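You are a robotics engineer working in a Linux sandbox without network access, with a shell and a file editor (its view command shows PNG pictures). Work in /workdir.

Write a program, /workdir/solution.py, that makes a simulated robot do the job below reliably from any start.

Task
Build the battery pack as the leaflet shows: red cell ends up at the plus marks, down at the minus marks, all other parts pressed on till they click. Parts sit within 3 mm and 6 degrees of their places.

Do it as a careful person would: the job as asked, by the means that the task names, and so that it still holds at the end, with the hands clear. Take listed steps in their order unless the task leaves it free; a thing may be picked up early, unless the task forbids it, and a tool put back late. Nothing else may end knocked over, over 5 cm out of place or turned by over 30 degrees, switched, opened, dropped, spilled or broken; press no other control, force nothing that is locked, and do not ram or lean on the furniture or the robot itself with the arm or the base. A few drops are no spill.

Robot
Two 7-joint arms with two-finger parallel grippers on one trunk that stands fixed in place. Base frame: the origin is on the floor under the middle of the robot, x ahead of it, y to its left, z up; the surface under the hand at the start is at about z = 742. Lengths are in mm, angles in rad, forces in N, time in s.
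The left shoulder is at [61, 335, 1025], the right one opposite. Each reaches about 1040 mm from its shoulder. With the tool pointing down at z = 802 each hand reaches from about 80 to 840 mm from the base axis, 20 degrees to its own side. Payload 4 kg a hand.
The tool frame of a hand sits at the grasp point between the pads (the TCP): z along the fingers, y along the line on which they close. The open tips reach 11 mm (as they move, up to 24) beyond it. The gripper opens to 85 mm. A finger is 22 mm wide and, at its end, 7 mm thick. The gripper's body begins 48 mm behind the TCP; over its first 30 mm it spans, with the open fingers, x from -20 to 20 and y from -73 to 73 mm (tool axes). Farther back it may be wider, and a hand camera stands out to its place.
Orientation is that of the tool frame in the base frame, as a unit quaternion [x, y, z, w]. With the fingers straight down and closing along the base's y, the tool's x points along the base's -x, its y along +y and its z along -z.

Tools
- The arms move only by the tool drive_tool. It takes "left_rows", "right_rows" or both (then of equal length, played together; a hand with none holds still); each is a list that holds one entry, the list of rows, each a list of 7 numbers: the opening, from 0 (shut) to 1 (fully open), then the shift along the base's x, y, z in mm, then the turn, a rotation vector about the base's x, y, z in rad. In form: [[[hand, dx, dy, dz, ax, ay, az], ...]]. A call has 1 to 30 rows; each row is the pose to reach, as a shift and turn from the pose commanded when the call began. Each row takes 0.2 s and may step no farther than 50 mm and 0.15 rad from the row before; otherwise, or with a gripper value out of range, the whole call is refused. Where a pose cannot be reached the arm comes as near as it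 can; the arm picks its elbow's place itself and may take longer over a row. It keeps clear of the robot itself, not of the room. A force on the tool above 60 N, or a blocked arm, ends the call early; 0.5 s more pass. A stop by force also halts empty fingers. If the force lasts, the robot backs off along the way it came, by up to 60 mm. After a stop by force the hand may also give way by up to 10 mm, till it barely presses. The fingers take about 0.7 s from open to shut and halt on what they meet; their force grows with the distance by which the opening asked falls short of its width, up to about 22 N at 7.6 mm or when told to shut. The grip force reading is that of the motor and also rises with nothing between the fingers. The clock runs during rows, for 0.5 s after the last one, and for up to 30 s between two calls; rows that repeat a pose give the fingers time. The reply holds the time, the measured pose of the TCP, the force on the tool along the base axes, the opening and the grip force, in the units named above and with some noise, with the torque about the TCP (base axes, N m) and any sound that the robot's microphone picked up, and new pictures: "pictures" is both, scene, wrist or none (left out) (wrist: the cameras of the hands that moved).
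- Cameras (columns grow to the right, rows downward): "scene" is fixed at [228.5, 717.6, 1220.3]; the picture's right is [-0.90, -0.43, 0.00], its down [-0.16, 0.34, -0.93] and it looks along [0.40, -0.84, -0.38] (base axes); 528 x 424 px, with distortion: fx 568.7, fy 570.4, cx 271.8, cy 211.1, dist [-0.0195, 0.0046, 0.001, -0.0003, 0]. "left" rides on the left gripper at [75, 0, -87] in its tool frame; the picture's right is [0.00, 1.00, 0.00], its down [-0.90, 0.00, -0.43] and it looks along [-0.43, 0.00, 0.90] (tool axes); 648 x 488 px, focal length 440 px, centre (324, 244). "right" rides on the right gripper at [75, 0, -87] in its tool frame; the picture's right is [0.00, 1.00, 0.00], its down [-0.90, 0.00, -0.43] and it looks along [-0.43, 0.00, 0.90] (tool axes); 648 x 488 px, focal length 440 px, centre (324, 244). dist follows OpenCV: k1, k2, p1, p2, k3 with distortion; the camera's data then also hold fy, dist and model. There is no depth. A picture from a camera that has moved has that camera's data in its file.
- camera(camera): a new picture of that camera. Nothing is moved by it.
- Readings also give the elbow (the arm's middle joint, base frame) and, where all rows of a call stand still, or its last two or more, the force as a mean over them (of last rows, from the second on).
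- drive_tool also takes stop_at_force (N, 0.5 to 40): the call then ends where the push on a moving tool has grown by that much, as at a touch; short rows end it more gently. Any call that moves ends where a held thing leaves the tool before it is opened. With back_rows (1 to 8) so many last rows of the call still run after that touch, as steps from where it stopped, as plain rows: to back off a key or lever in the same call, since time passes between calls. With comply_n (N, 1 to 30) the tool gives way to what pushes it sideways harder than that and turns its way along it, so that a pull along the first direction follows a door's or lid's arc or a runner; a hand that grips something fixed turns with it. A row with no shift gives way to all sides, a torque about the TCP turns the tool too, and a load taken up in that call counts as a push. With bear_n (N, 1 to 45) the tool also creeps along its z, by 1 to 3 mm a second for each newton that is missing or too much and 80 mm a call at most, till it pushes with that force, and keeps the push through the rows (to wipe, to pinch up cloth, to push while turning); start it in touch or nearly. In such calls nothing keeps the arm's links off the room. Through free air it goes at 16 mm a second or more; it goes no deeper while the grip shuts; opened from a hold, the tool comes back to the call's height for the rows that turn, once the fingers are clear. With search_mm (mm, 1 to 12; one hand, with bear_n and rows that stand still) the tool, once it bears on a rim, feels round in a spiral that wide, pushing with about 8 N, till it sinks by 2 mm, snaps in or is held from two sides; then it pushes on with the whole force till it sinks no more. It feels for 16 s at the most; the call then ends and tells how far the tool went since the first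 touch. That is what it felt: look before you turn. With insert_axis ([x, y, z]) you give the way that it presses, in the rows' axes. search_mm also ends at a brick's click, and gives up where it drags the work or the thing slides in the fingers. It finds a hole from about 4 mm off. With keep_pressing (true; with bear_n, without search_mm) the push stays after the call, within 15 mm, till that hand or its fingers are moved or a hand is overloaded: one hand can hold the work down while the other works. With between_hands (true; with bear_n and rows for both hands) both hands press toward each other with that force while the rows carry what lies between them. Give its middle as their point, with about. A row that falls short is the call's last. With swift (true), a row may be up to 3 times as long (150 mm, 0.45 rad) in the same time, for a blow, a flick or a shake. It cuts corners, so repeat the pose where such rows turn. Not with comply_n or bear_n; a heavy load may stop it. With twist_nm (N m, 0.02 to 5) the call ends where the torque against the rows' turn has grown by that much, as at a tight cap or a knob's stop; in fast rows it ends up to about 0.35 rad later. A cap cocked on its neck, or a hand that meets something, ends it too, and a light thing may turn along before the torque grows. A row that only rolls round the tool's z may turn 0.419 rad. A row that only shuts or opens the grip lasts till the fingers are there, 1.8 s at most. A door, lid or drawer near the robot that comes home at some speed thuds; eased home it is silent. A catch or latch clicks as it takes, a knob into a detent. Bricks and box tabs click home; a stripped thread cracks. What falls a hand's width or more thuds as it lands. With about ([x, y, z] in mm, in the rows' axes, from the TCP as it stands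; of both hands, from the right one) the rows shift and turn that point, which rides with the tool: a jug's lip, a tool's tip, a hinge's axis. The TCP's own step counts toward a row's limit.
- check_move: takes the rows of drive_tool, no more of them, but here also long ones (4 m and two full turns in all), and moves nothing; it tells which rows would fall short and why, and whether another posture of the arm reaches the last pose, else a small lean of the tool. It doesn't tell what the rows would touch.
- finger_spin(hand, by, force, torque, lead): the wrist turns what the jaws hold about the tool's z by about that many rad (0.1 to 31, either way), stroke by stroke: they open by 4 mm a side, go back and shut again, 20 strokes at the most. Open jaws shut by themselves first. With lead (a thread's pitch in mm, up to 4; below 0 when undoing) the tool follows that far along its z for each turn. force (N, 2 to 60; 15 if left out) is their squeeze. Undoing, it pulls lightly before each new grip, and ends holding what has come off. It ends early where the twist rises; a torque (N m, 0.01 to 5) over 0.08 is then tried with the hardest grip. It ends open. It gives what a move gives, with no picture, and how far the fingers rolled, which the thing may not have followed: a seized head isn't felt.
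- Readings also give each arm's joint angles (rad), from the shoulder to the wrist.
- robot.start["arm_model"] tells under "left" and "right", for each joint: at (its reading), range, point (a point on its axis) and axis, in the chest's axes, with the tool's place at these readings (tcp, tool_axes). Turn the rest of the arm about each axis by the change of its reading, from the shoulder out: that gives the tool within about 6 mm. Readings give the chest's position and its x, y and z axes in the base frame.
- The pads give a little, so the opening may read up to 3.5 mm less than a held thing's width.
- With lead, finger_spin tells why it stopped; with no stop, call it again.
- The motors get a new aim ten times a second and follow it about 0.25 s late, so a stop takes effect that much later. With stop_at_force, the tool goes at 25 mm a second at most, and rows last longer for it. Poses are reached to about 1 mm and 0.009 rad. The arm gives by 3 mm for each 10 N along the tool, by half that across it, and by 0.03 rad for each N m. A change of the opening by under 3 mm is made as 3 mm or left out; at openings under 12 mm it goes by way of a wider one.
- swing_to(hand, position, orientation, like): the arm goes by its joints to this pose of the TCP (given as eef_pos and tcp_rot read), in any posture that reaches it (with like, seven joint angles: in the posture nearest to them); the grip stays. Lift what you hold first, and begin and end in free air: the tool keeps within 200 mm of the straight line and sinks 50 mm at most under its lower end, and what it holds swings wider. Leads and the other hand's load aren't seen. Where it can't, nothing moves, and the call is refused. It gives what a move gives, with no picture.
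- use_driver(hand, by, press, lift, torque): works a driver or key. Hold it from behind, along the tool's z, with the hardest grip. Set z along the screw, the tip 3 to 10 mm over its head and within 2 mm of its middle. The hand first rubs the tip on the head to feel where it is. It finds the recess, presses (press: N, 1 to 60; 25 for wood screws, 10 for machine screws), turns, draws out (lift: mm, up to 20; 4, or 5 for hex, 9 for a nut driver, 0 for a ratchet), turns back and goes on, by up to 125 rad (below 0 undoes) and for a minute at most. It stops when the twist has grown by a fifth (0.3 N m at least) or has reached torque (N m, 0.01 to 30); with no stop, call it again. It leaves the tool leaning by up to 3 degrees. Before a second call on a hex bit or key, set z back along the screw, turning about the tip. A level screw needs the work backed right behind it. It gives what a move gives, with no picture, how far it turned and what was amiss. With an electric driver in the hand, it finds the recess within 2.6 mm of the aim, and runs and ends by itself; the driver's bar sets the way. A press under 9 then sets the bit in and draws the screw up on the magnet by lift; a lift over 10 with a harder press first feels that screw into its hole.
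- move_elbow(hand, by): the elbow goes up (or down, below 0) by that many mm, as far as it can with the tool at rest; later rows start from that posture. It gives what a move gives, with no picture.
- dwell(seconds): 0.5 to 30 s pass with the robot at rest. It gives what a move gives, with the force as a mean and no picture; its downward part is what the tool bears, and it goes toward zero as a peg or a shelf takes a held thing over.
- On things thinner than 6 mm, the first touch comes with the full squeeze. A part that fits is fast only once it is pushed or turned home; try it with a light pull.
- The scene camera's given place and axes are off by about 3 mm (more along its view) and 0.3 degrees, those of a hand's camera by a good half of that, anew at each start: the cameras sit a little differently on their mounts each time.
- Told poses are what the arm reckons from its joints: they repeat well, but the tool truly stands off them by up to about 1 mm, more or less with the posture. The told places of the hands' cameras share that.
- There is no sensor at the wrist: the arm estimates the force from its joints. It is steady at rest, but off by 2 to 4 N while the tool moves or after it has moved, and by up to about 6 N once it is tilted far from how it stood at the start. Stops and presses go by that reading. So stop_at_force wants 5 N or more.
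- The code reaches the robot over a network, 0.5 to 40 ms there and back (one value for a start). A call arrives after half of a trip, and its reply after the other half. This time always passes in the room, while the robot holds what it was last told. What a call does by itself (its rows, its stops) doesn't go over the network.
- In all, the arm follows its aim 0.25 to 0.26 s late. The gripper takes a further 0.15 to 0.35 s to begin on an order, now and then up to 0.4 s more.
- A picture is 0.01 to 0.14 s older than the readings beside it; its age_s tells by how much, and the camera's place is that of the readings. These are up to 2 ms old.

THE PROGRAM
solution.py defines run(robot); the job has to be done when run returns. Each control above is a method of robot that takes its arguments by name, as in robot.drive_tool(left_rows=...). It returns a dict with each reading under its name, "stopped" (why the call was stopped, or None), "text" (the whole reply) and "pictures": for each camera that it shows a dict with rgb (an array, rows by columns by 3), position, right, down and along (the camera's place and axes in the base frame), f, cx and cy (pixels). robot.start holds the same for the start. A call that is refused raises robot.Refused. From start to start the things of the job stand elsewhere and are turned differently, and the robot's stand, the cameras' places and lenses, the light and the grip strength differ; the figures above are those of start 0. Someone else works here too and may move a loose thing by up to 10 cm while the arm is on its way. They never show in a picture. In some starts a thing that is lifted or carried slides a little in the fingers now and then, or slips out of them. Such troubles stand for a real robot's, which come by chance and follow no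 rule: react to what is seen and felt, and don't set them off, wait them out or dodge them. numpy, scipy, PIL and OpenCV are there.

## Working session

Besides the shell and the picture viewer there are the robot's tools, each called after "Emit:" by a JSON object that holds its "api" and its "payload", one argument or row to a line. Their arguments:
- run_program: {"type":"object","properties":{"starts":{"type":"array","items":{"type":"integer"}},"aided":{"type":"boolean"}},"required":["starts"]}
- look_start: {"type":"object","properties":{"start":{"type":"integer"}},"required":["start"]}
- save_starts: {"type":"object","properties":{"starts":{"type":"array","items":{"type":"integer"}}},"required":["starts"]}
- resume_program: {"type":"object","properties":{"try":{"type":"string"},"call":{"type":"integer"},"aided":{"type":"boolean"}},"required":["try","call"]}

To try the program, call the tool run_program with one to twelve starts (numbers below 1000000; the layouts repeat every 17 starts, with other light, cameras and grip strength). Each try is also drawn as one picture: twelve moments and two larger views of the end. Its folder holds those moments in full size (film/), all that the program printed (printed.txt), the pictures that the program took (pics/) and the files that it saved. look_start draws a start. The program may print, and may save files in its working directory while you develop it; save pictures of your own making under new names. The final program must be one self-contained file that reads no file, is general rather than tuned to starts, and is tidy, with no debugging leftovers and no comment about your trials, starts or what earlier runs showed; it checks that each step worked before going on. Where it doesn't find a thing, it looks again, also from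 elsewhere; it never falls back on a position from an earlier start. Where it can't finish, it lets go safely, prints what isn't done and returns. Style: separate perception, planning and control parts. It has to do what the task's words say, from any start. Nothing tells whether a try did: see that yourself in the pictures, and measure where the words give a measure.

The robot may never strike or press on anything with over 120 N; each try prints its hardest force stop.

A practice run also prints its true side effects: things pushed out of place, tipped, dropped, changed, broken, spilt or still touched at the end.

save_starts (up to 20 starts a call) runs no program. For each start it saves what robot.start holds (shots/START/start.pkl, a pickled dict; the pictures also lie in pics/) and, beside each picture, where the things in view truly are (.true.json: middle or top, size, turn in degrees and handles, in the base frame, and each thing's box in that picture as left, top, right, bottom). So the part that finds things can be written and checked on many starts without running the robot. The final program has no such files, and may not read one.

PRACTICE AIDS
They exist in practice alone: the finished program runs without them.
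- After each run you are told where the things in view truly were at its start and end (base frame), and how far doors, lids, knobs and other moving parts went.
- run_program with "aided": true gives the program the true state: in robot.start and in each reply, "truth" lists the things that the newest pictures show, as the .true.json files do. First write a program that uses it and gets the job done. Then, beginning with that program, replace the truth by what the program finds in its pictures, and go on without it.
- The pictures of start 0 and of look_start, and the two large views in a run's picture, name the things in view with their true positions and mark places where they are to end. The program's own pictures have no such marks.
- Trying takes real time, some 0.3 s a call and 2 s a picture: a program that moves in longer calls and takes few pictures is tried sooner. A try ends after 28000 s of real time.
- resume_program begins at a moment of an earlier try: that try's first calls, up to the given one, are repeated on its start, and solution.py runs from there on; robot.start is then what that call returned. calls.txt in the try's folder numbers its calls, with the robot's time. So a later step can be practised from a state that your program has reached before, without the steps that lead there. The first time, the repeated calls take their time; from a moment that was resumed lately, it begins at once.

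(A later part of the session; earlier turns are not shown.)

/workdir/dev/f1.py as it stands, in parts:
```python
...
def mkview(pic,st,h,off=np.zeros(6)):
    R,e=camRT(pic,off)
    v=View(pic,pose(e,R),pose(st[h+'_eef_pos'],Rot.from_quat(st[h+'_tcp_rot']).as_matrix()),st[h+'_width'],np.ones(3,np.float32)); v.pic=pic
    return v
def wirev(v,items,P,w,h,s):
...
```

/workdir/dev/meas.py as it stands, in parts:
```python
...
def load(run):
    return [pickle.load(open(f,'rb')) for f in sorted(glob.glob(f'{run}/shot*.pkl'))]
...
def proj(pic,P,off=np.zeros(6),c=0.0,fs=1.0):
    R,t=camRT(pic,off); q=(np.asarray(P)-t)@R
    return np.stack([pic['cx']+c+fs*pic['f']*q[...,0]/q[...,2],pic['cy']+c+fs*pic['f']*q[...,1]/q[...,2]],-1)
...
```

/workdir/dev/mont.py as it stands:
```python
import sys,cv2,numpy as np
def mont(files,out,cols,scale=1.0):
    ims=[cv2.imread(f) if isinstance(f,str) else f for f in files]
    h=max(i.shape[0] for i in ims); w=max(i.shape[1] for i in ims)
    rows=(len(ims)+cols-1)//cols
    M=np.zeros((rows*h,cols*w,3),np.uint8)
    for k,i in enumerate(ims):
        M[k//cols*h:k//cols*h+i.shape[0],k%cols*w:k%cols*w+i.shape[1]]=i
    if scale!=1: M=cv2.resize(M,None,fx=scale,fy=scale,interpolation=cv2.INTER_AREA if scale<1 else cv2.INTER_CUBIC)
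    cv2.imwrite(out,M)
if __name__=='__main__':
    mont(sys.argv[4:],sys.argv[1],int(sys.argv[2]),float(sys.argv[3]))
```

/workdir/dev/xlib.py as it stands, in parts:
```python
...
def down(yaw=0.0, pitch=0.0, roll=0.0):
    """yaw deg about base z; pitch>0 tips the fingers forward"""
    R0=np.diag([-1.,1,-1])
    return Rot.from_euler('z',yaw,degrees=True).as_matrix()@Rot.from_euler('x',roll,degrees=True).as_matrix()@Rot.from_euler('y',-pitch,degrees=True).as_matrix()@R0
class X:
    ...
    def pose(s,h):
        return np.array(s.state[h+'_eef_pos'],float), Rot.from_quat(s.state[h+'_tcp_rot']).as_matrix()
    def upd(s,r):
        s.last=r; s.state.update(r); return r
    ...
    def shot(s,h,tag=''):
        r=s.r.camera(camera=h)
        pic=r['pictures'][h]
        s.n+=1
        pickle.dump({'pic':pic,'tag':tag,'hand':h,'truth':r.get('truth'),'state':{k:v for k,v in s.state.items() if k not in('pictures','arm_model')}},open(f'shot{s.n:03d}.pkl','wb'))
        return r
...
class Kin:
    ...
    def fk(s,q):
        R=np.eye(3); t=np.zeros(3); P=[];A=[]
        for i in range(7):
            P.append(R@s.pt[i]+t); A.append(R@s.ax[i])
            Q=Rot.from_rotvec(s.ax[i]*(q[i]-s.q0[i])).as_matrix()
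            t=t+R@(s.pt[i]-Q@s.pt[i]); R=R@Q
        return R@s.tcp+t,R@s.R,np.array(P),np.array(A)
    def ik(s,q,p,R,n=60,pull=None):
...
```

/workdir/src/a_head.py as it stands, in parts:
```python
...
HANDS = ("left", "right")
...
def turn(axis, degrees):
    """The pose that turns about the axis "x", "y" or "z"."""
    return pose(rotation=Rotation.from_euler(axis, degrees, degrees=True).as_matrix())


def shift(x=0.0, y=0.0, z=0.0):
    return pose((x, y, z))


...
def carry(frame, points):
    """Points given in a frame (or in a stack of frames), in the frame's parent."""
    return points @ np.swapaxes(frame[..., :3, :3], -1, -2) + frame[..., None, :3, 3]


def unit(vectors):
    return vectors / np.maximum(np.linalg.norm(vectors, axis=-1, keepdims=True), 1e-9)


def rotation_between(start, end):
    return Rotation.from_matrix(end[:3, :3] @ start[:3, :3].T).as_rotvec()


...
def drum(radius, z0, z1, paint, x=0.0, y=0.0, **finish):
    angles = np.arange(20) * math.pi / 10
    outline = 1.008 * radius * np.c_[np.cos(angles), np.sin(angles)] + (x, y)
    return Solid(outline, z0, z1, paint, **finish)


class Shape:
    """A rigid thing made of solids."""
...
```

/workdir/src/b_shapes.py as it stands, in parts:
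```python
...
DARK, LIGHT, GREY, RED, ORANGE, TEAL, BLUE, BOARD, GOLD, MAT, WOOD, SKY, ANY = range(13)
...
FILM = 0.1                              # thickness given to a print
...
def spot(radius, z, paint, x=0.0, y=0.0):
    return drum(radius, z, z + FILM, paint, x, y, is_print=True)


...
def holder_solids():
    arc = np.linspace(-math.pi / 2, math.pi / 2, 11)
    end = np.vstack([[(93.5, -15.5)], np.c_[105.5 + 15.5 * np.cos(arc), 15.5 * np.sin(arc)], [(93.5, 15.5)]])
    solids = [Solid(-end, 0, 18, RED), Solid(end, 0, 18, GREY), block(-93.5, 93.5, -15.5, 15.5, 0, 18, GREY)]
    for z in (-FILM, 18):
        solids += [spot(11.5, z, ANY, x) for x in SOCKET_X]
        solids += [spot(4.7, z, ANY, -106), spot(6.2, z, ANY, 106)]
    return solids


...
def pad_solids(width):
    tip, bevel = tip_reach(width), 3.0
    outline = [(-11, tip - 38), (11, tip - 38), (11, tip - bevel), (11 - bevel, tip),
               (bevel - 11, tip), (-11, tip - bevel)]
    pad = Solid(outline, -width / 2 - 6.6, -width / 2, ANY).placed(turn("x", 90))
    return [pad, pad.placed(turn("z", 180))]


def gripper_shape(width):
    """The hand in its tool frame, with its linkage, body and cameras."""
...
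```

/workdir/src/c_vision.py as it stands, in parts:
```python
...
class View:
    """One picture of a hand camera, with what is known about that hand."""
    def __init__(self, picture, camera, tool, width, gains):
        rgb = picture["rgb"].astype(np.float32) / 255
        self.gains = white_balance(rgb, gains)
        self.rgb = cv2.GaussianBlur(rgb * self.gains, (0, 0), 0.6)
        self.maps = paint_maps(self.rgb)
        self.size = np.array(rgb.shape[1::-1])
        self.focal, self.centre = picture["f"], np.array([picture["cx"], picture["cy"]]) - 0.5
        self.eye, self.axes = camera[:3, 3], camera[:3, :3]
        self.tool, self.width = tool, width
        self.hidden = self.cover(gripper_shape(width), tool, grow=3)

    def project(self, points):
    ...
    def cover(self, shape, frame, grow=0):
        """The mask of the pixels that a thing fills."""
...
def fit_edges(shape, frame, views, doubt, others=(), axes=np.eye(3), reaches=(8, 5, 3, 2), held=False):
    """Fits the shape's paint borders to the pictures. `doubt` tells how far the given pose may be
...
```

View /workdir/dev/m1.png

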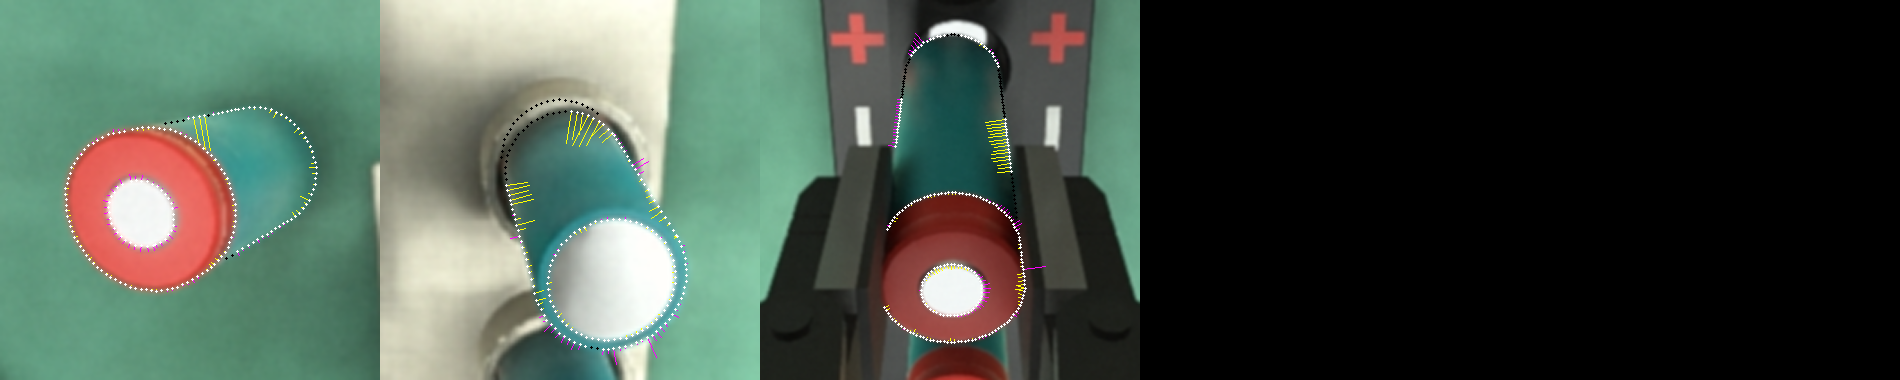

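```bash
cd /workdir && python - <<'EOF'
p='src/b_shapes.py'; s=open(p).read()
a=s.index('CELL = '); b=s.index('LINK = ')
s=s[:a]+'''CELL = Shape([drum(10.5, -35, 25.3, TEAL, rounding=1.2), drum(10.5, 25.3, 34, RED, rounding=0.3),
              drum(4.3, 34, 35, LIGHT), spot(8.7, -35 - FILM, LIGHT)], spacing=5.0)
'''+s[b:]
s=s.replace("spot(11.5, z, ANY, x)","spot(11.2, z, ANY, x)").replace("spot(6.2, z, ANY, 106)","spot(6.0, z, ANY, 106)")
open(p,'w').write(s)
import pickle,numpy as np
np.set_printoptions(suppress=True,precision=3,linewidth=150)
st=pickle.load(open('shots/0/start.pkl','rb'))
for h in ('left','right'):
    m=st['arm_model'][h]
    for k in m: print(h,k,np.array(m[k]).tolist())
print([k for k in st])
EOF
grep -E "^(arrive|down10|dwell|corr)" runs/008_start0/printed.txt
cat > solution.py <<'EOF'
import sys; sys.path.insert(0,'/workdir/dev')
from xlib import *
def run(robot):
    x=X(robot); h='left'; K=Kin(robot.start,h)
    def swing(p,R,seed):
        q=K.ik(seed,np.array(p,float),R,pull=lambda q:np.r_[0,0,-0.5*q[2],0,0,0,0])
        t=x.state['time_s']; q0=np.array(x.state[h+'_joint angles'])
        try: r=x.upd(robot.swing_to(hand=h,position=list(map(float,p)),orientation=Rot.from_matrix(R).as_quat().tolist(),like=q.tolist()))
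        except robot.Refused as e: print('refused',e); return
        pp,RR=x.pose(h); print('dt',round(r['time_s']-t,1),'dq',(q-q0).round(2),'qerr',(r[h+'_joint angles']-q).round(3),(pp-p).round(2),Rot.from_matrix(RR@R.T).as_rotvec().round(3),r['stopped'])
        pickle.dump((t,r['time_s'],q0,q),open(f'sw{t:.0f}.pkl','wb'))
    swing([600,450,1000],down(90),[0,.6,0,1.3,0,1.2,0])
    swing([500,-100,1000],down(-90),[0,.6,0,1.3,0,1.2,-1.5])
    swing([520,-100,1000],down(-90),[0,.6,0,1.3,0,1.2,-1.5])
    swing([500,100,1000],down(-90),[0,.6,0,1.3,0,1.2,-1.5])
    print(x.last['text'])
EOF
```

```text
left at [0.18762, 0.61645, -0.50894, 1.21981, 0.29112, 1.37549, 2.46842]
left range [[-3.05433, 3.05433], [-2.19911, 2.19911], [-3.05433, 3.05433], [0.03491, 2.53073], [-3.05433, 3.05433], [-2.04204, 2.04204], [-3.05433, 3.05433]]
left point [[60.0, 330.0, -128.4], [61.0, 335.3, 0.0], [181.7, 318.8, 171.7], [297.6, 291.2, 345.1], [454.0, 158.7, 306.6], [535.2, 93.8, 286.1], [535.1, 93.6, 118.7]]
left axis [[0.0, 0.0, -1.0], [0.1866, 0.9824, 0.0], [0.5679, -0.1079, 0.816], [0.5536, 0.7837, -0.2817], [0.7673, -0.6115, -0.1934], [0.6232, 0.782, -0.0001], [0.0005, -0.0005, -1.0]]
left slides [False, False, False, False, False, False, False]
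left tcp [535.2, 93.5, -23.4]
left tool_axes [[-1.0, -0.0004, -0.0005], [-0.0004, 1.0, -0.0005], [0.0005, -0.0005, -1.0]]
right at [-0.41993, 0.34505, -0.72414, 1.62734, 0.23771, 1.25995, 2.79445]
right range [[-3.05433, 3.05433], [-2.19911, 2.19911], [-3.05433, 3.05433], [0.03491, 2.53073], [-3.05433, 3.05433], [-2.04204, 2.04204], [-3.05433, 3.05433]]
right point [[60.0, -330.0, -128.4], [57.8, -334.9, 0.0], [120.2, -369.7, 198.0], [183.5, -392.8, 397.4], [368.3, -319.1, 335.0], [463.1, -284.5, 302.6], [463.0, -284.4, 135.1]]
right axis [[0.0, 0.0, 1.0], [0.4077, 0.9131, 0.0], [-0.3089, 0.1379, -0.941], [-0.2638, 0.9382, 0.2241], [-0.8949, -0.3248, 0.3062], [-0.3412, 0.94, 0.0], [0.0003, 0.0001, 1.0]]
right slides [False, False, False, False, False, False, False]
right tcp [462.9, -284.4, -6.9]
right tool_axes [[-1.0, -0.001, 0.0003], [-0.001, 1.0, -0.0001], [-0.0003, -0.0001, -1.0]]
['stopped', 'text', 'time_s', 'left_eef_pos', 'left_tcp_rot', 'left_contact_force', 'left_moment', 'left_width', 'left_grasp_force', 'left_joint angles', 'left_elbow', 'right_eef_pos', 'right_tcp_rot', 'right_contact_force', 'right_moment', 'right_width', 'right_grasp_force', 'right_joint angles', 'right_elbow', 'chest position', 'chest axes', 'pictures', 'arm_model']
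arrive [-0.4  0.4 -0.4] [-0.0028  0.0028 -0.    ] [0.6, 0.2, -0.3] 6.8
corr [ 0.3 -0.2  0.3] [-0.0028 -0.     -0.    ] [0.2, 0.0, -1.0] 9.8
corr [-0.4  0.3  0.1] [ 0.0042 -0.0014  0.0028] [0.4, 0.0, -1.3] 10.5
corr [ 0.3 -1.  -0.4] [ 0.0042 -0.0014  0.0028] [0.5, 0.3, -0.8] 11.2
corr [-0.3  0.2  0.8] [ 0.0042 -0.0014  0.0028] [0.0, -0.7, -0.9] 11.9
corr [ 0.  -0.1  0.2] [-0.0071  0.0042 -0.0085] [-0.4, 0.1, -0.4] 17.0
down10 [-0.3  0.1 -0.6] [-0.0071  0.0042 -0.0071] [-0.8, 1.2, 0.2] 18.2
down10 [ 0.1 -0.6 -0.1] [-0.0071  0.0042 -0.0071] [-0.3, 0.6, 0.8] 19.3
down10 [ 0.4 -0.1 -0.1] [-0.0071  0.0042 -0.0071] [0.0, 0.2, 0.2] 20.4
down10 [ 0.1 -1.  -0.6] [-0.0071  0.0042 -0.0071] [0.3, 1.4, 0.0] 21.5
dwell [ 0.2 -0.9 -0.2] [-0.0071  0.0042 -0.0071] [0.3, 1.4, -0.1] 24.1
dwell [ 0.2 -0.9 -0.2] [-0.0071  0.0042 -0.0071] [0.3, 1.2, -0.2] 26.6
arrive [-0.1  0.3 -0.1] [ 0.0014 -0.0042 -0.0014] [0.7, 0.4, -1.0] 27.9
corr [ 0.  -0.6  0.1] [ 0.      0.     -0.0028] [0.6, 1.2, -0.8] 30.8
corr [0.8 1.  0.2] [0.     0.     0.0085] [-0.4, 0.6, -0.9] 31.6
corr [-0.5 -0.8 -0.2] [ 0.      0.     -0.0014] [0.4, 0.7, -0.9] 32.3
corr [ 0.1  0.6 -0.2] [ 0.      0.     -0.0014] [-0.5, -0.1, -0.5] 33.0
corr [-0.3 -0.7 -0.2] [ 0.      0.     -0.0014] [-0.2, 1.1, -0.2] 38.1
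down10 [ 0.4 -0.4  0.1] [ 0.  0. -0.] [1.4, -0.1, -0.4] 39.2
down10 [ 0.6 -0.1  0.5] [ 0.      0.     -0.0014] [0.9, 0.2, -0.8] 40.4
down10 [-0.2 -0.2  0.2] [-0.      0.0028 -0.0014] [1.2, 1.2, -0.8] 41.5
down10 [ 0.  -0.5  0.3] [ 0.      0.     -0.0014] [0.3, 1.1, 0.2] 42.6
dwell [ 0.  -0.4  0.4] [ 0.      0.     -0.0014] [0.3, 1.1, 0.3] 45.1
dwell [ 0.  -0.4  0.4] [ 0.      0.     -0.0014] [0.4, 1.0, 0.3] 47.7
```

Emit:
{"api": "run_program", "payload": {
  "starts": [0],
  "aided": true
}}

```text
start 0: the program ran to its end; ended at 19 s after 4 calls; force stops 0; side effects: none; picture: runs/010_start0/film.png
truly, at the start (base frame, mm): battery pack base middle [569.0, -111.0, 783.0], turned -89.0 degrees; teal battery cell middle [371.0, 68.0, 775.0], turned 99.0 degrees; teal battery cell middle [494.0, 126.0, 777.0], turned 106.0 degrees; teal battery cell middle [593.0, 167.0, 781.0], turned -90.0 degrees; teal battery cell middle [633.0, 167.0, 781.0], turned -90.0 degrees; teal battery cell middle [533.0, 215.0, 781.0], turned -90.0 degrees; teal battery cell middle [573.0, 215.0, 781.0], turned -90.0 degrees; teal battery cell middle [716.0, 278.0, 777.0], turned -76.0 degrees; upper cell holder middle [688.0, 10.0, 751.0], turned -89.0 degrees; blue cell link middle [718.0, -418.0, 753.0], turned 19.0 degrees; blue cell link middle [382.0, -297.0, 751.0], turned 46.0 degrees; blue cell link middle [490.0, -195.0, 753.0], turned 97.0 degrees; red terminal cap middle [688.0, -322.0, 756.0], turned 62.0 degrees; green protection module middle [408.0, -89.0, 750.0], turned 169.0 degrees; orange blade fuse middle [617.0, -342.0, 747.0], turned -160.0 degrees; cell rack middle [573.0, 191.0, 752.0], turned 0.0 degrees
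truly, at the end (base frame, mm): battery pack base middle [569.0, -111.0, 783.0], turned -89.0 degrees; teal battery cell middle [371.0, 68.0, 775.0], turned 99.0 degrees; teal battery cell middle [494.0, 126.0, 777.0], turned 106.0 degrees; teal battery cell middle [593.0, 167.0, 781.0], turned -90.0 degrees; teal battery cell middle [633.0, 167.0, 781.0], turned -90.0 degrees; teal battery cell middle [533.0, 215.0, 781.0], turned -90.0 degrees; teal battery cell middle [573.0, 215.0, 781.0], turned -90.0 degrees; teal battery cell middle [716.0, 278.0, 777.0], turned -76.0 degrees; upper cell holder middle [688.0, 10.0, 751.0], turned -89.0 degrees; blue cell link middle [718.0, -418.0, 753.0], turned 19.0 degrees; blue cell link middle [382.0, -297.0, 751.0], turned 46.0 degrees; blue cell link middle [490.0, -195.0, 753.0], turned 97.0 degrees; red terminal cap middle [688.0, -322.0, 756.0], turned 62.0 degrees; green protection module middle [408.0, -89.0, 750.0], turned 169.0 degrees; orange blade fuse middle [617.0, -342.0, 747.0], turned -160.0 degrees; cell rack middle [573.0, 191.0, 752.0], turned 0.0 degrees
dt 2.7 dq [-0.41  0.    0.51 -0.08 -0.29  0.01 -0.68] qerr [-0.016  0.004 -0.026 -0.008  0.01   0.007 -0.007] [ 0.1  0.4 -0.1] [-0.006  0.003  0.   ] None
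dt 12.6 dq [ 1.01  0.17  0.03 -0.33 -0.01  0.15 -4.13] qerr [ 0.013  0.001  0.035 -0.    -0.021 -0.001  0.008] [ 0.3 -0.1 -0.5] [ 0.004 -0.001  0.001] None
dt 0.9 dq [-0.04  0.05 -0.04 -0.1   0.02  0.05  0.01] qerr [ 0.014  0.001  0.038 -0.004 -0.026  0.002  0.009] [ 0.5 -0.4  0.1] [ 0.001 -0.001 -0.   ] None
dt 2.5 dq [-0.28 -0.37 -0.04  0.67  0.03 -0.31  0.26] qerr [ 0.013 -0.001  0.019  0.003 -0.007 -0.004  0.004] [0.2 0.5 0.1] [ 0.003 -0.003  0.001] None
time_s: 18.7
left_eef_pos: [500.2, 100.5, 1000.1]
left_tcp_rot: [0.707, 0.708, 0.002, 0.0]
left_contact_force: [-1.5, 0.8, 0.6]
left_moment: [-0.22, -0.32, -0.01]
left_width: 85.2
left_grasp_force: 0.1
left_joint angles: [0.492, 0.48, 0.019, 1.377, -0.007, 1.283, -2.046]
left_elbow: [234.1, 243.0, 1398.0]
right_eef_pos: [463.0, -284.0, 1017.9]
right_tcp_rot: [-0.001, 1.0, 0.0, 0.0]
right_contact_force: [0.3, -0.5, 0.2]
right_moment: [0.11, 0.05, -0.01]
right_width: 85.2
right_grasp_force: 0.1
right_joint angles: [-0.419, 0.346, -0.724, 1.627, 0.237, 1.26, 2.794]
right_elbow: [183.9, -392.9, 1422.2]
chest position: [0.1, -0.0, 1024.7]
chest axes: [[1.0, 0.0001, 0.0], [-0.0001, 1.0, 0.0], [0.0, 0.0, 1.0]]
```

```bash
cd /workdir && ls runs/010_start0 runs/010_start0/film && cat > dev/sw.py <<'EOF'
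from ov import *
from xlib import *
st=pickle.load(open('shots/0/start.pkl','rb')); K=Kin(st,'left'); pic=st['pictures']['scene']
t0,t1,q0,q1=pickle.load(open('runs/010_start0/sw3.pkl','rb'))
ims=[]
for f in sorted(glob.glob('runs/010_start0/film/*'))[1:10]:
    im=cv2.imread(f); k=im.shape[1]/528
    for s in np.linspace(0,1,60):
        p,R,P,A=K.fk(q0+s*(q1-q0)); u=proj(pic,p)*k
        cv2.circle(im,(int(u[0]),int(u[1])),1,(0,0,255),-1)
    ims.append(im)
mont(ims,'dev/m1.png',3,1)
EOF
python dev/sw.py
```

```text
runs/010_start0:
calls.txt
film
film.png
pics
printed.txt
solution.py
sw0.pkl
sw15.pkl
sw16.pkl
sw3.pkl

runs/010_start0/film:
00_0s.png
01_0s.png
02_0s.png
03_15s.png
04_15s.png
05_15s.png
06_15s.png
07_15s.png
08_15s.png
09_19s.png
10_19s.png
11_19s.png
```

View /workdir/dev/m1.png

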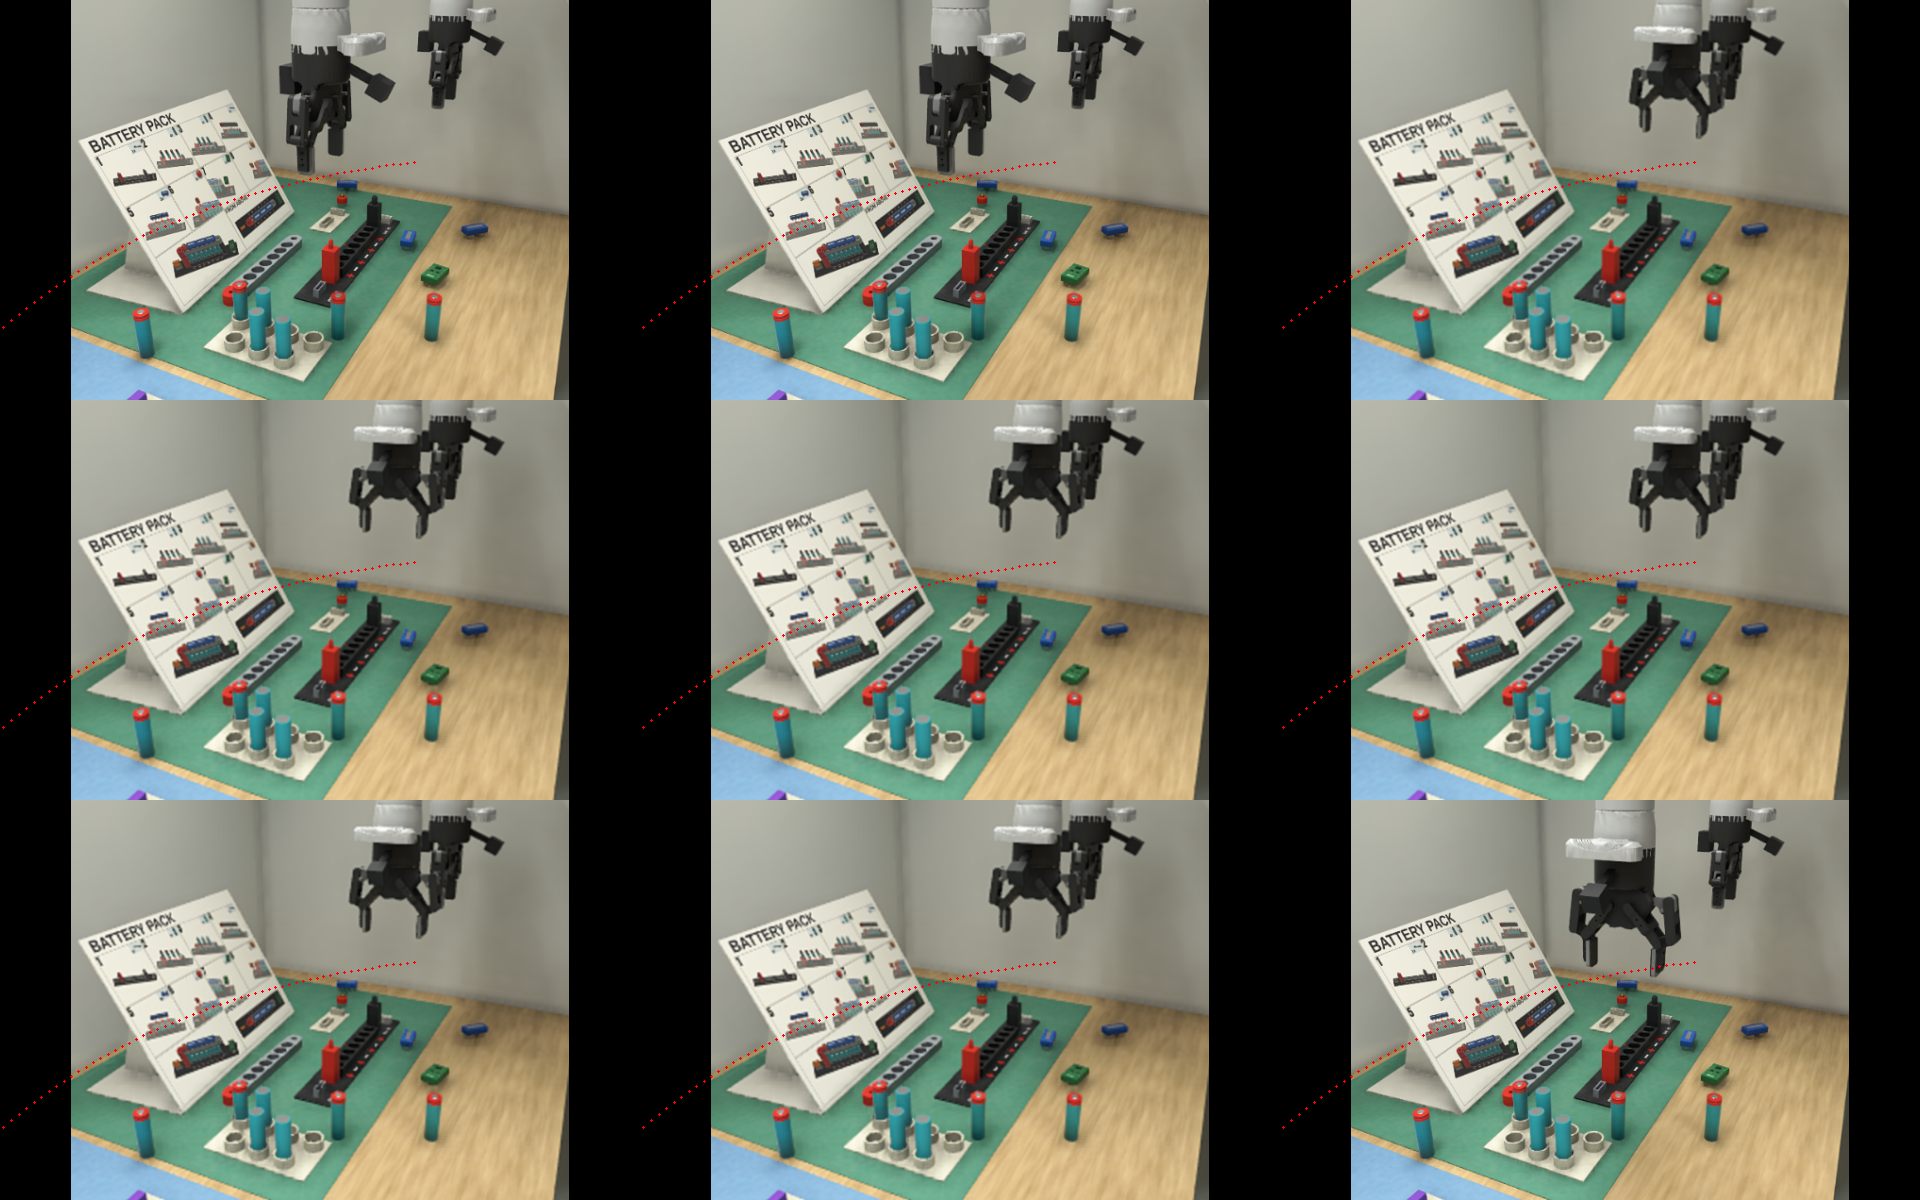

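```bash
cd /workdir
cat > src/e_arm.py <<'EOF'


# ======================================================================================
# Planning: postures
# ======================================================================================

def tool_down(position, yaw, pitch=0.0):
    """A tool pose with the fingers down, turned by `yaw` and tipped away from its camera by `pitch`."""
    return shift(*position) @ turn("z", yaw) @ turn("y", 180 - pitch)


class Arm:
    """The kinematics of one arm, in the postures that have the elbow straight up."""

    FREE = [0, 1, 3, 4, 5, 6]
    MARGINS = np.array([0.3, 0.3, 0.3, 0.28, 0.2, 0.1, 0.2])
    LINK_BALLS = [(1, 3, 0.5, 60), (1, 3, 1.0, 75), (3, 5, 0.33, 55), (3, 5, 0.67, 55), (3, 5, 1.0, 62),
                  (5, 6, 0.45, 52)]

    def __init__(self, start, hand):
        model = start["arm_model"][hand]
        chest = pose(start["chest position"], np.array(start["chest axes"]).T)
        self.known = np.array(model["at"])
        self.limits = np.array(model["range"]) + np.outer(self.MARGINS, (1, -1))
        self.points = carry(chest, np.array(model["point"]))
        self.axes = unit(np.array(model["axis"]) @ chest[:3, :3].T)
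        self.tool = chest @ pose(model["tcp"], np.array(model["tool_axes"]).T)
        self.shoulder = self.points[1]
        self.upper, self.fore, self.last = np.linalg.norm(np.diff(
            [*self.points[[1, 3, 5]], self.tool[:3, 3]], axis=0), axis=1)

    def forward(self, joints):
        """Tool poses, and the points and axes of the joints, for a stack of postures."""
        frame = np.tile(np.eye(4), (len(joints), 1, 1))
        points, axes = [], []
        for angles, point, axis in zip((joints - self.known).T, self.points, self.axes):
            points.append(frame[:, :3, :3] @ point + frame[:, :3, 3])
            axes.append(frame[:, :3, :3] @ axis)
            step = np.tile(np.eye(4), (len(joints), 1, 1))
            step[:, :3, :3] = Rotation.from_rotvec(np.outer(angles, axis)).as_matrix()
            step[:, :3, 3] = point - step[:, :3, :3] @ point
            frame = frame @ step
        return frame @ self.tool, np.stack(points, axis=1), np.stack(axes, axis=1)

    def stretch(self, tools):
        """The distance from shoulder to wrist, as a share of the most that it can be."""
        wrist = tools[..., :3, 3] - self.last * tools[..., :3, 2] - self.shoulder
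        return np.linalg.norm(wrist, axis=-1) / (self.upper + self.fore)

    def solve(self, tools):
        """Postures for a stack of tool poses, and which of them lie well within the limits."""
        x, y, z = (tools[:, :3, 3] - self.last * tools[:, :3, 2] - self.shoulder).T
        span = np.clip(self.stretch(tools), 0.3, 0.99) * (self.upper + self.fore)
        joints = np.zeros((len(tools), 7))
        joints[:, 0] = np.arctan2(y, x) * np.sign(self.axes[0, 2])
        joints[:, 1] = np.arctan2(np.hypot(x, y), z) - np.arccos(
            (self.upper ** 2 + span ** 2 - self.fore ** 2) / (2 * self.upper * span))
        joints[:, 3] = np.arccos((span ** 2 - self.upper ** 2 - self.fore ** 2) / (2 * self.upper * self.fore))
        joints[:, 5] = 1.1
        for _ in range(16):
            reached, points, axes = self.forward(joints)
            error = np.c_[(tools - reached)[:, :3, 3] / 300, Rotation.from_matrix(
                tools[:, :3, :3] @ np.swapaxes(reached[:, :3, :3], 1, 2)).as_rotvec()]
            slopes = np.concatenate([np.cross(axes, reached[:, None, :3, 3] - points) / 300, axes], axis=2)
            slopes = slopes[:, self.FREE]
            step = np.linalg.solve(slopes @ np.swapaxes(slopes, 1, 2) + 1e-3 * np.eye(6),
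                                   slopes @ error[..., None])[..., 0]
            joints[:, self.FREE] += step / np.maximum(abs(step).max(axis=1, keepdims=True) / 0.7, 1)
        joints = (joints + math.pi) % (2 * math.pi) - math.pi
        within = ((joints > self.limits[:, 0]) & (joints < self.limits[:, 1])).all(axis=1)
        return joints, within & (abs(error).max(axis=1) < 3e-3)

    def balls(self, joints):
        """Middles and radii of balls that enclose the arm's links."""
        points = self.forward(joints)[1]
        middles = [(1 - share) * points[:, a] + share * points[:, b] for a, b, share, _ in self.LINK_BALLS]
        return np.stack(middles, axis=1), np.array([ball[3] for ball in self.LINK_BALLS], float)
EOF
cat > src/g_rig.py <<'EOF'


# ======================================================================================
# Control: the robot's basic moves
# ======================================================================================

class Rig:
    """The robot, moved by absolute poses."""

    def __init__(self, robot):
        self.robot, self.reading = robot, dict(robot.start)
        self.aim = {hand: self.tool(hand) for hand in HANDS}
        self.opening = {hand: 1.0 for hand in HANDS}
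        self.cameras = {hand: HandCamera() for hand in HANDS}
        self.clicks = 0

    def tool(self, hand):
        return pose(self.reading[hand + "_eef_pos"],
                    Rotation.from_quat(self.reading[hand + "_tcp_rot"]).as_matrix())

    def joints(self, hand):
        return np.array(self.reading[hand + "_joint angles"])

    def width(self, hand):
        return self.reading[hand + "_width"]

    def force(self, hand):
        return np.array(self.reading[hand + "_contact_force"])

    def note(self, reply):
        self.reading.update(reply)
        self.clicks += "click" in reply["text"].lower()
        return reply["stopped"]

    def drive(self, hand, goal=None, width=None, step=45.0, rest=0, **options):
        """Goes straight to a pose and stays there for `rest` rows. Returns why it stopped, or None."""
        start = self.aim[hand]
        goal = start if goal is None else goal
        if width is not None:
            self.opening[hand] = 0.0 if width <= 0 else min((width + 1.2) / 88, 1.0)
        way = np.r_[goal[:3, 3] - start[:3, 3], rotation_between(start, goal)]
        count = math.ceil(max(np.linalg.norm(way[:3]) / step, np.linalg.norm(way[3:]) / 0.12, 1))
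        count = min(count, 30 - rest)
        shares = [*np.arange(1, count + 1) / count] + [1.0] * rest
        rows = [[self.opening[hand], *map(float, share * way)] for share in shares]
        stopped = self.note(self.robot.drive_tool(**{hand + "_rows": [rows]}, **options))
        self.aim[hand] = goal
        if stopped and "on the row's line" in stopped:
            along = unit(way[:3])
            self.aim[hand] = shift(*along * (along @ (self.tool(hand) - goal)[:3, 3])) @ goal
        elif stopped:
            self.aim[hand] = self.tool(hand)
        return stopped

    def swing(self, hand, goal, joints):
        """Goes by the joints to a pose. Returns why it did not get there, or None."""
        try:
            stopped = self.note(self.robot.swing_to(
                hand=hand, position=goal[:3, 3].tolist(), like=joints.tolist(),
                orientation=Rotation.from_matrix(goal[:3, :3]).as_quat().tolist()))
        except self.robot.Refused as refusal:
            return str(refusal)
        self.aim[hand] = self.tool(hand) if stopped else goal
        return stopped

    def look(self, hand):
        self.drive(hand, **{"pictures": "wrist"})
        picture = self.reading["pictures"].get(hand) or self.robot.camera(camera=hand)["pictures"][hand]
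        return self.cameras[hand].view(picture, self.tool(hand), self.width(hand))
EOF
cat >> src/c_vision.py <<'EOF'


class HandCamera:
    """Turns one hand's pictures into views. It finds its true place on the hand from the
    finger pads that it sees while the hand is open and empty."""

    def __init__(self):
        self.gains, self.offsets = np.ones(3, np.float32), []

    def view(self, picture, tool, width):
        axes = np.array([picture["right"], picture["down"], picture["along"]]).T
        camera = pose(picture["position"], Rotation.from_matrix(axes).as_matrix())
        view = View(picture, camera, tool, width, self.gains)
        self.gains = view.gains
        if width > 80 and len(self.offsets) < 5:
            pads, _, _ = fit_edges(Shape(pad_solids(width)), tool, [view], [3, 3, 3, 1e-4, 1e-4, 1e-4],
                                   reaches=(14, 8, 4, 2), held=None)
            self.offsets.append((tool - pads)[:3, 3] @ tool[:3, :3])
        view.move(tool[:3, :3] @ np.median(self.offsets or [np.zeros(3)], axis=0))
        return view
EOF
python - <<'EOF'
p='src/c_vision.py'; s=open(p).read()
s=s.replace('''        self.hidden = self.cover(gripper_shape(width), tool, grow=3)
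''','''        self.hidden = None

    def move(self, offset):
        """Corrects the camera's place, and masks the pixels that the hand itself fills."""
        self.eye = self.eye + offset
        self.hidden = self.cover(gripper_shape(self.width), self.tool, grow=3)
''')
open(p,'w').write(s)
p='dev/f1.py'; s=open(p).read()
s=s.replace("v.pic=pic\n","v.pic=pic; v.move(0)\n")
open(p,'w').write(s)
EOF
cat > dev/x_survey.py <<'EOF'

import pickle
def run(robot):
    rig=Rig(robot); arms={h:Arm(robot.start,h) for h in HANDS}; data=[]
    def keep(h,pic): data.append(dict(hand=h,pic=pic,tool=rig.tool(h),width=rig.width(h),truth=rig.reading.get('truth')))
    for h in HANDS: keep(h,robot.start['pictures'][h])
    def go(h,T):
        q,ok=arms[h].solve(T[None]); print(h,q.round(2),ok,rig.swing(h,T,q[0]),rig.reading['time_s'])
        rig.drive(h,pictures='wrist'); keep(h,rig.reading['pictures'][h])
    go('right',tool_down((290,-330,1100),-70))
    for p,yaw,pitch in (((430,-20,1080),90,0),((630,90,1080),60,0),((290,330,1100),70,0)): go('left',tool_down(p,yaw,pitch))
    for p,yaw,pitch in (((420,-120,1080),-90,0),((620,-100,1080),-90,0),((660,-320,1080),-60,0),((450,-320,1080),-90,0)): go('right',tool_down(p,yaw,pitch))
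    pickle.dump(data,open('survey.pkl','wb'))
EOF
cat src/a_head.py src/b_shapes.py src/c_vision.py src/e_arm.py src/g_rig.py dev/x_survey.py > solution.py
```

```text
(no output)
```

Emit:
{"api": "run_program", "payload": {
  "starts": [0,13],
  "aided": true
}}

```text
start 0: the program ran to its end; ended at 35 s after 16 calls; force stops 0; side effects: none; picture: runs/011_start0/film.png
truly, at the start (base frame, mm): battery pack base middle [569.0, -111.0, 783.0], turned -89.0 degrees; teal battery cell middle [371.0, 68.0, 775.0], turned 99.0 degrees; teal battery cell middle [494.0, 126.0, 777.0], turned 106.0 degrees; teal battery cell middle [593.0, 167.0, 781.0], turned -90.0 degrees; teal battery cell middle [633.0, 167.0, 781.0], turned -90.0 degrees; teal battery cell middle [533.0, 215.0, 781.0], turned -90.0 degrees; teal battery cell middle [573.0, 215.0, 781.0], turned -90.0 degrees; teal battery cell middle [716.0, 278.0, 777.0], turned -76.0 degrees; upper cell holder middle [688.0, 10.0, 751.0], turned -89.0 degrees; blue cell link middle [718.0, -418.0, 753.0], turned 19.0 degrees; blue cell link middle [382.0, -297.0, 751.0], turned 46.0 degrees; blue cell link middle [490.0, -195.0, 753.0], turned 97.0 degrees; red terminal cap middle [688.0, -322.0, 756.0], turned 62.0 degrees; green protection module middle [408.0, -89.0, 750.0], turned 169.0 degrees; orange blade fuse middle [617.0, -342.0, 747.0], turned -160.0 degrees; cell rack middle [573.0, 191.0, 752.0], turned 0.0 degrees
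truly, at the end (base frame, mm): battery pack base middle [569.0, -111.0, 783.0], turned -89.0 degrees; teal battery cell middle [371.0, 68.0, 775.0], turned 99.0 degrees; teal battery cell middle [494.0, 126.0, 777.0], turned 106.0 degrees; teal battery cell middle [593.0, 167.0, 781.0], turned -90.0 degrees; teal battery cell middle [633.0, 167.0, 781.0], turned -90.0 degrees; teal battery cell middle [533.0, 215.0, 781.0], turned -90.0 degrees; teal battery cell middle [573.0, 215.0, 781.0], turned -90.0 degrees; teal battery cell middle [716.0, 278.0, 777.0], turned -76.0 degrees; upper cell holder middle [688.0, 10.0, 751.0], turned -89.0 degrees; blue cell link middle [718.0, -418.0, 753.0], turned 19.0 degrees; blue cell link middle [382.0, -297.0, 751.0], turned 46.0 degrees; blue cell link middle [490.0, -195.0, 753.0], turned 97.0 degrees; red terminal cap middle [688.0, -322.0, 756.0], turned 62.0 degrees; green protection module middle [408.0, -89.0, 750.0], turned 169.0 degrees; orange blade fuse middle [617.0, -342.0, 747.0], turned -160.0 degrees; fuse stand middle [673.0, -227.0, 750.0], turned 0.0 degrees
right [[-0.01 -0.2   0.    1.86  0.    1.48  1.93]] [ True] None 3.3
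left [[0.76 0.48 0.   1.11 0.   1.55 0.82]] [ True] None 9.5
left [[0.4  0.85 0.   0.44 0.   1.85 1.7 ]] [ True] None 13.5
left [[-0.01 -0.2   0.    1.86 -0.    1.48  1.93]] [ True] None 18.6
right [[0.52 0.25 0.   1.45 0.   1.43 1.05]] [ True] None 22.5
right [[ 0.39  0.79  0.    0.57 -0.    1.79  1.18]] [ True] None 26.3
right [[ 0.01  0.77  0.    0.61 -0.    1.77  2.08]] [ True] None 30.3
right [[0.02 0.19 0.   1.54 0.   1.42 1.55]] [ True] None 34.1

start 13: the program ran to its end; ended at 35 s after 16 calls; force stops 0; side effects: none; picture: runs/011_start13/film.png
truly, at the start (base frame, mm): battery pack base middle [492.0, -171.0, 783.0], turned -130.0 degrees; teal battery cell middle [611.0, 70.0, 777.0], turned 97.0 degrees; teal battery cell middle [677.0, -23.0, 777.0], turned -7.0 degrees; teal battery cell middle [693.0, 167.0, 781.0], turned -90.0 degrees; teal battery cell middle [805.0, 151.0, 777.0], turned 118.0 degrees; teal battery cell middle [633.0, 215.0, 781.0], turned -90.0 degrees; teal battery cell middle [673.0, 215.0, 781.0], turned -90.0 degrees; teal battery cell middle [815.0, 227.0, 777.0], turned 53.0 degrees; upper cell holder middle [803.0, -2.0, 751.0], turned 82.0 degrees; blue cell link middle [445.0, -360.0, 751.0], turned -175.0 degrees; blue cell link middle [928.0, -328.0, 753.0], turned 68.0 degrees; blue cell link middle [722.0, -62.0, 753.0], turned -74.0 degrees; red terminal cap middle [771.0, -391.0, 756.0], turned 167.0 degrees; green protection module middle [695.0, -408.0, 752.0], turned 24.0 degrees; orange blade fuse middle [750.0, -322.0, 747.0], turned 35.0 degrees; cell rack middle [673.0, 191.0, 752.0], turned 0.0 degrees
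truly, at the end (base frame, mm): battery pack base middle [492.0, -171.0, 783.0], turned -130.0 degrees; teal battery cell middle [611.0, 70.0, 777.0], turned 97.0 degrees; teal battery cell middle [677.0, -23.0, 777.0], turned -7.0 degrees; teal battery cell middle [693.0, 167.0, 781.0], turned -90.0 degrees; teal battery cell middle [805.0, 151.0, 777.0], turned 118.0 degrees; teal battery cell middle [633.0, 215.0, 781.0], turned -90.0 degrees; teal battery cell middle [673.0, 215.0, 781.0], turned -90.0 degrees; teal battery cell middle [815.0, 227.0, 777.0], turned 53.0 degrees; upper cell holder middle [803.0, -2.0, 751.0], turned 82.0 degrees; blue cell link middle [445.0, -360.0, 751.0], turned -175.0 degrees; blue cell link middle [928.0, -328.0, 753.0], turned 68.0 degrees; blue cell link middle [722.0, -62.0, 753.0], turned -74.0 degrees; red terminal cap middle [771.0, -391.0, 756.0], turned 167.0 degrees; green protection module middle [695.0, -408.0, 752.0], turned 24.0 degrees; orange blade fuse middle [750.0, -322.0, 747.0], turned 35.0 degrees
right [[-0.01 -0.2   0.    1.86  0.    1.48  1.93]] [ True] None 3.3
left [[0.76 0.48 0.   1.11 0.   1.54 0.82]] [ True] None 9.7
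left [[0.4  0.85 0.   0.44 0.   1.85 1.7 ]] [ True] None 13.7
left [[-0.01 -0.2   0.    1.86  0.    1.48  1.93]] [ True] None 18.8
right [[0.52 0.25 0.   1.45 0.   1.43 1.05]] [ True] None 22.7
right [[0.39 0.79 0.   0.57 0.   1.79 1.18]] [ True] None 26.5
right [[0.01 0.77 0.   0.61 0.   1.77 2.08]] [ True] None 30.5
right [[0.02 0.19 0.   1.54 0.   1.42 1.55]] [ True] None 34.3
```

```bash
cd /workdir && cat > dev/sv.py <<'EOF'
from ov import *
ims=[]
for r in sys.argv[1:]:
    for d in pickle.load(open(f'runs/{r}/survey.pkl','rb')): ims.append(np.ascontiguousarray(d['pic']['rgb'][...,::-1]))
mont(ims,'dev/m1.png',5,0.6)
EOF
python dev/sv.py 011_start0 011_start13
```

```text
(no output)
```

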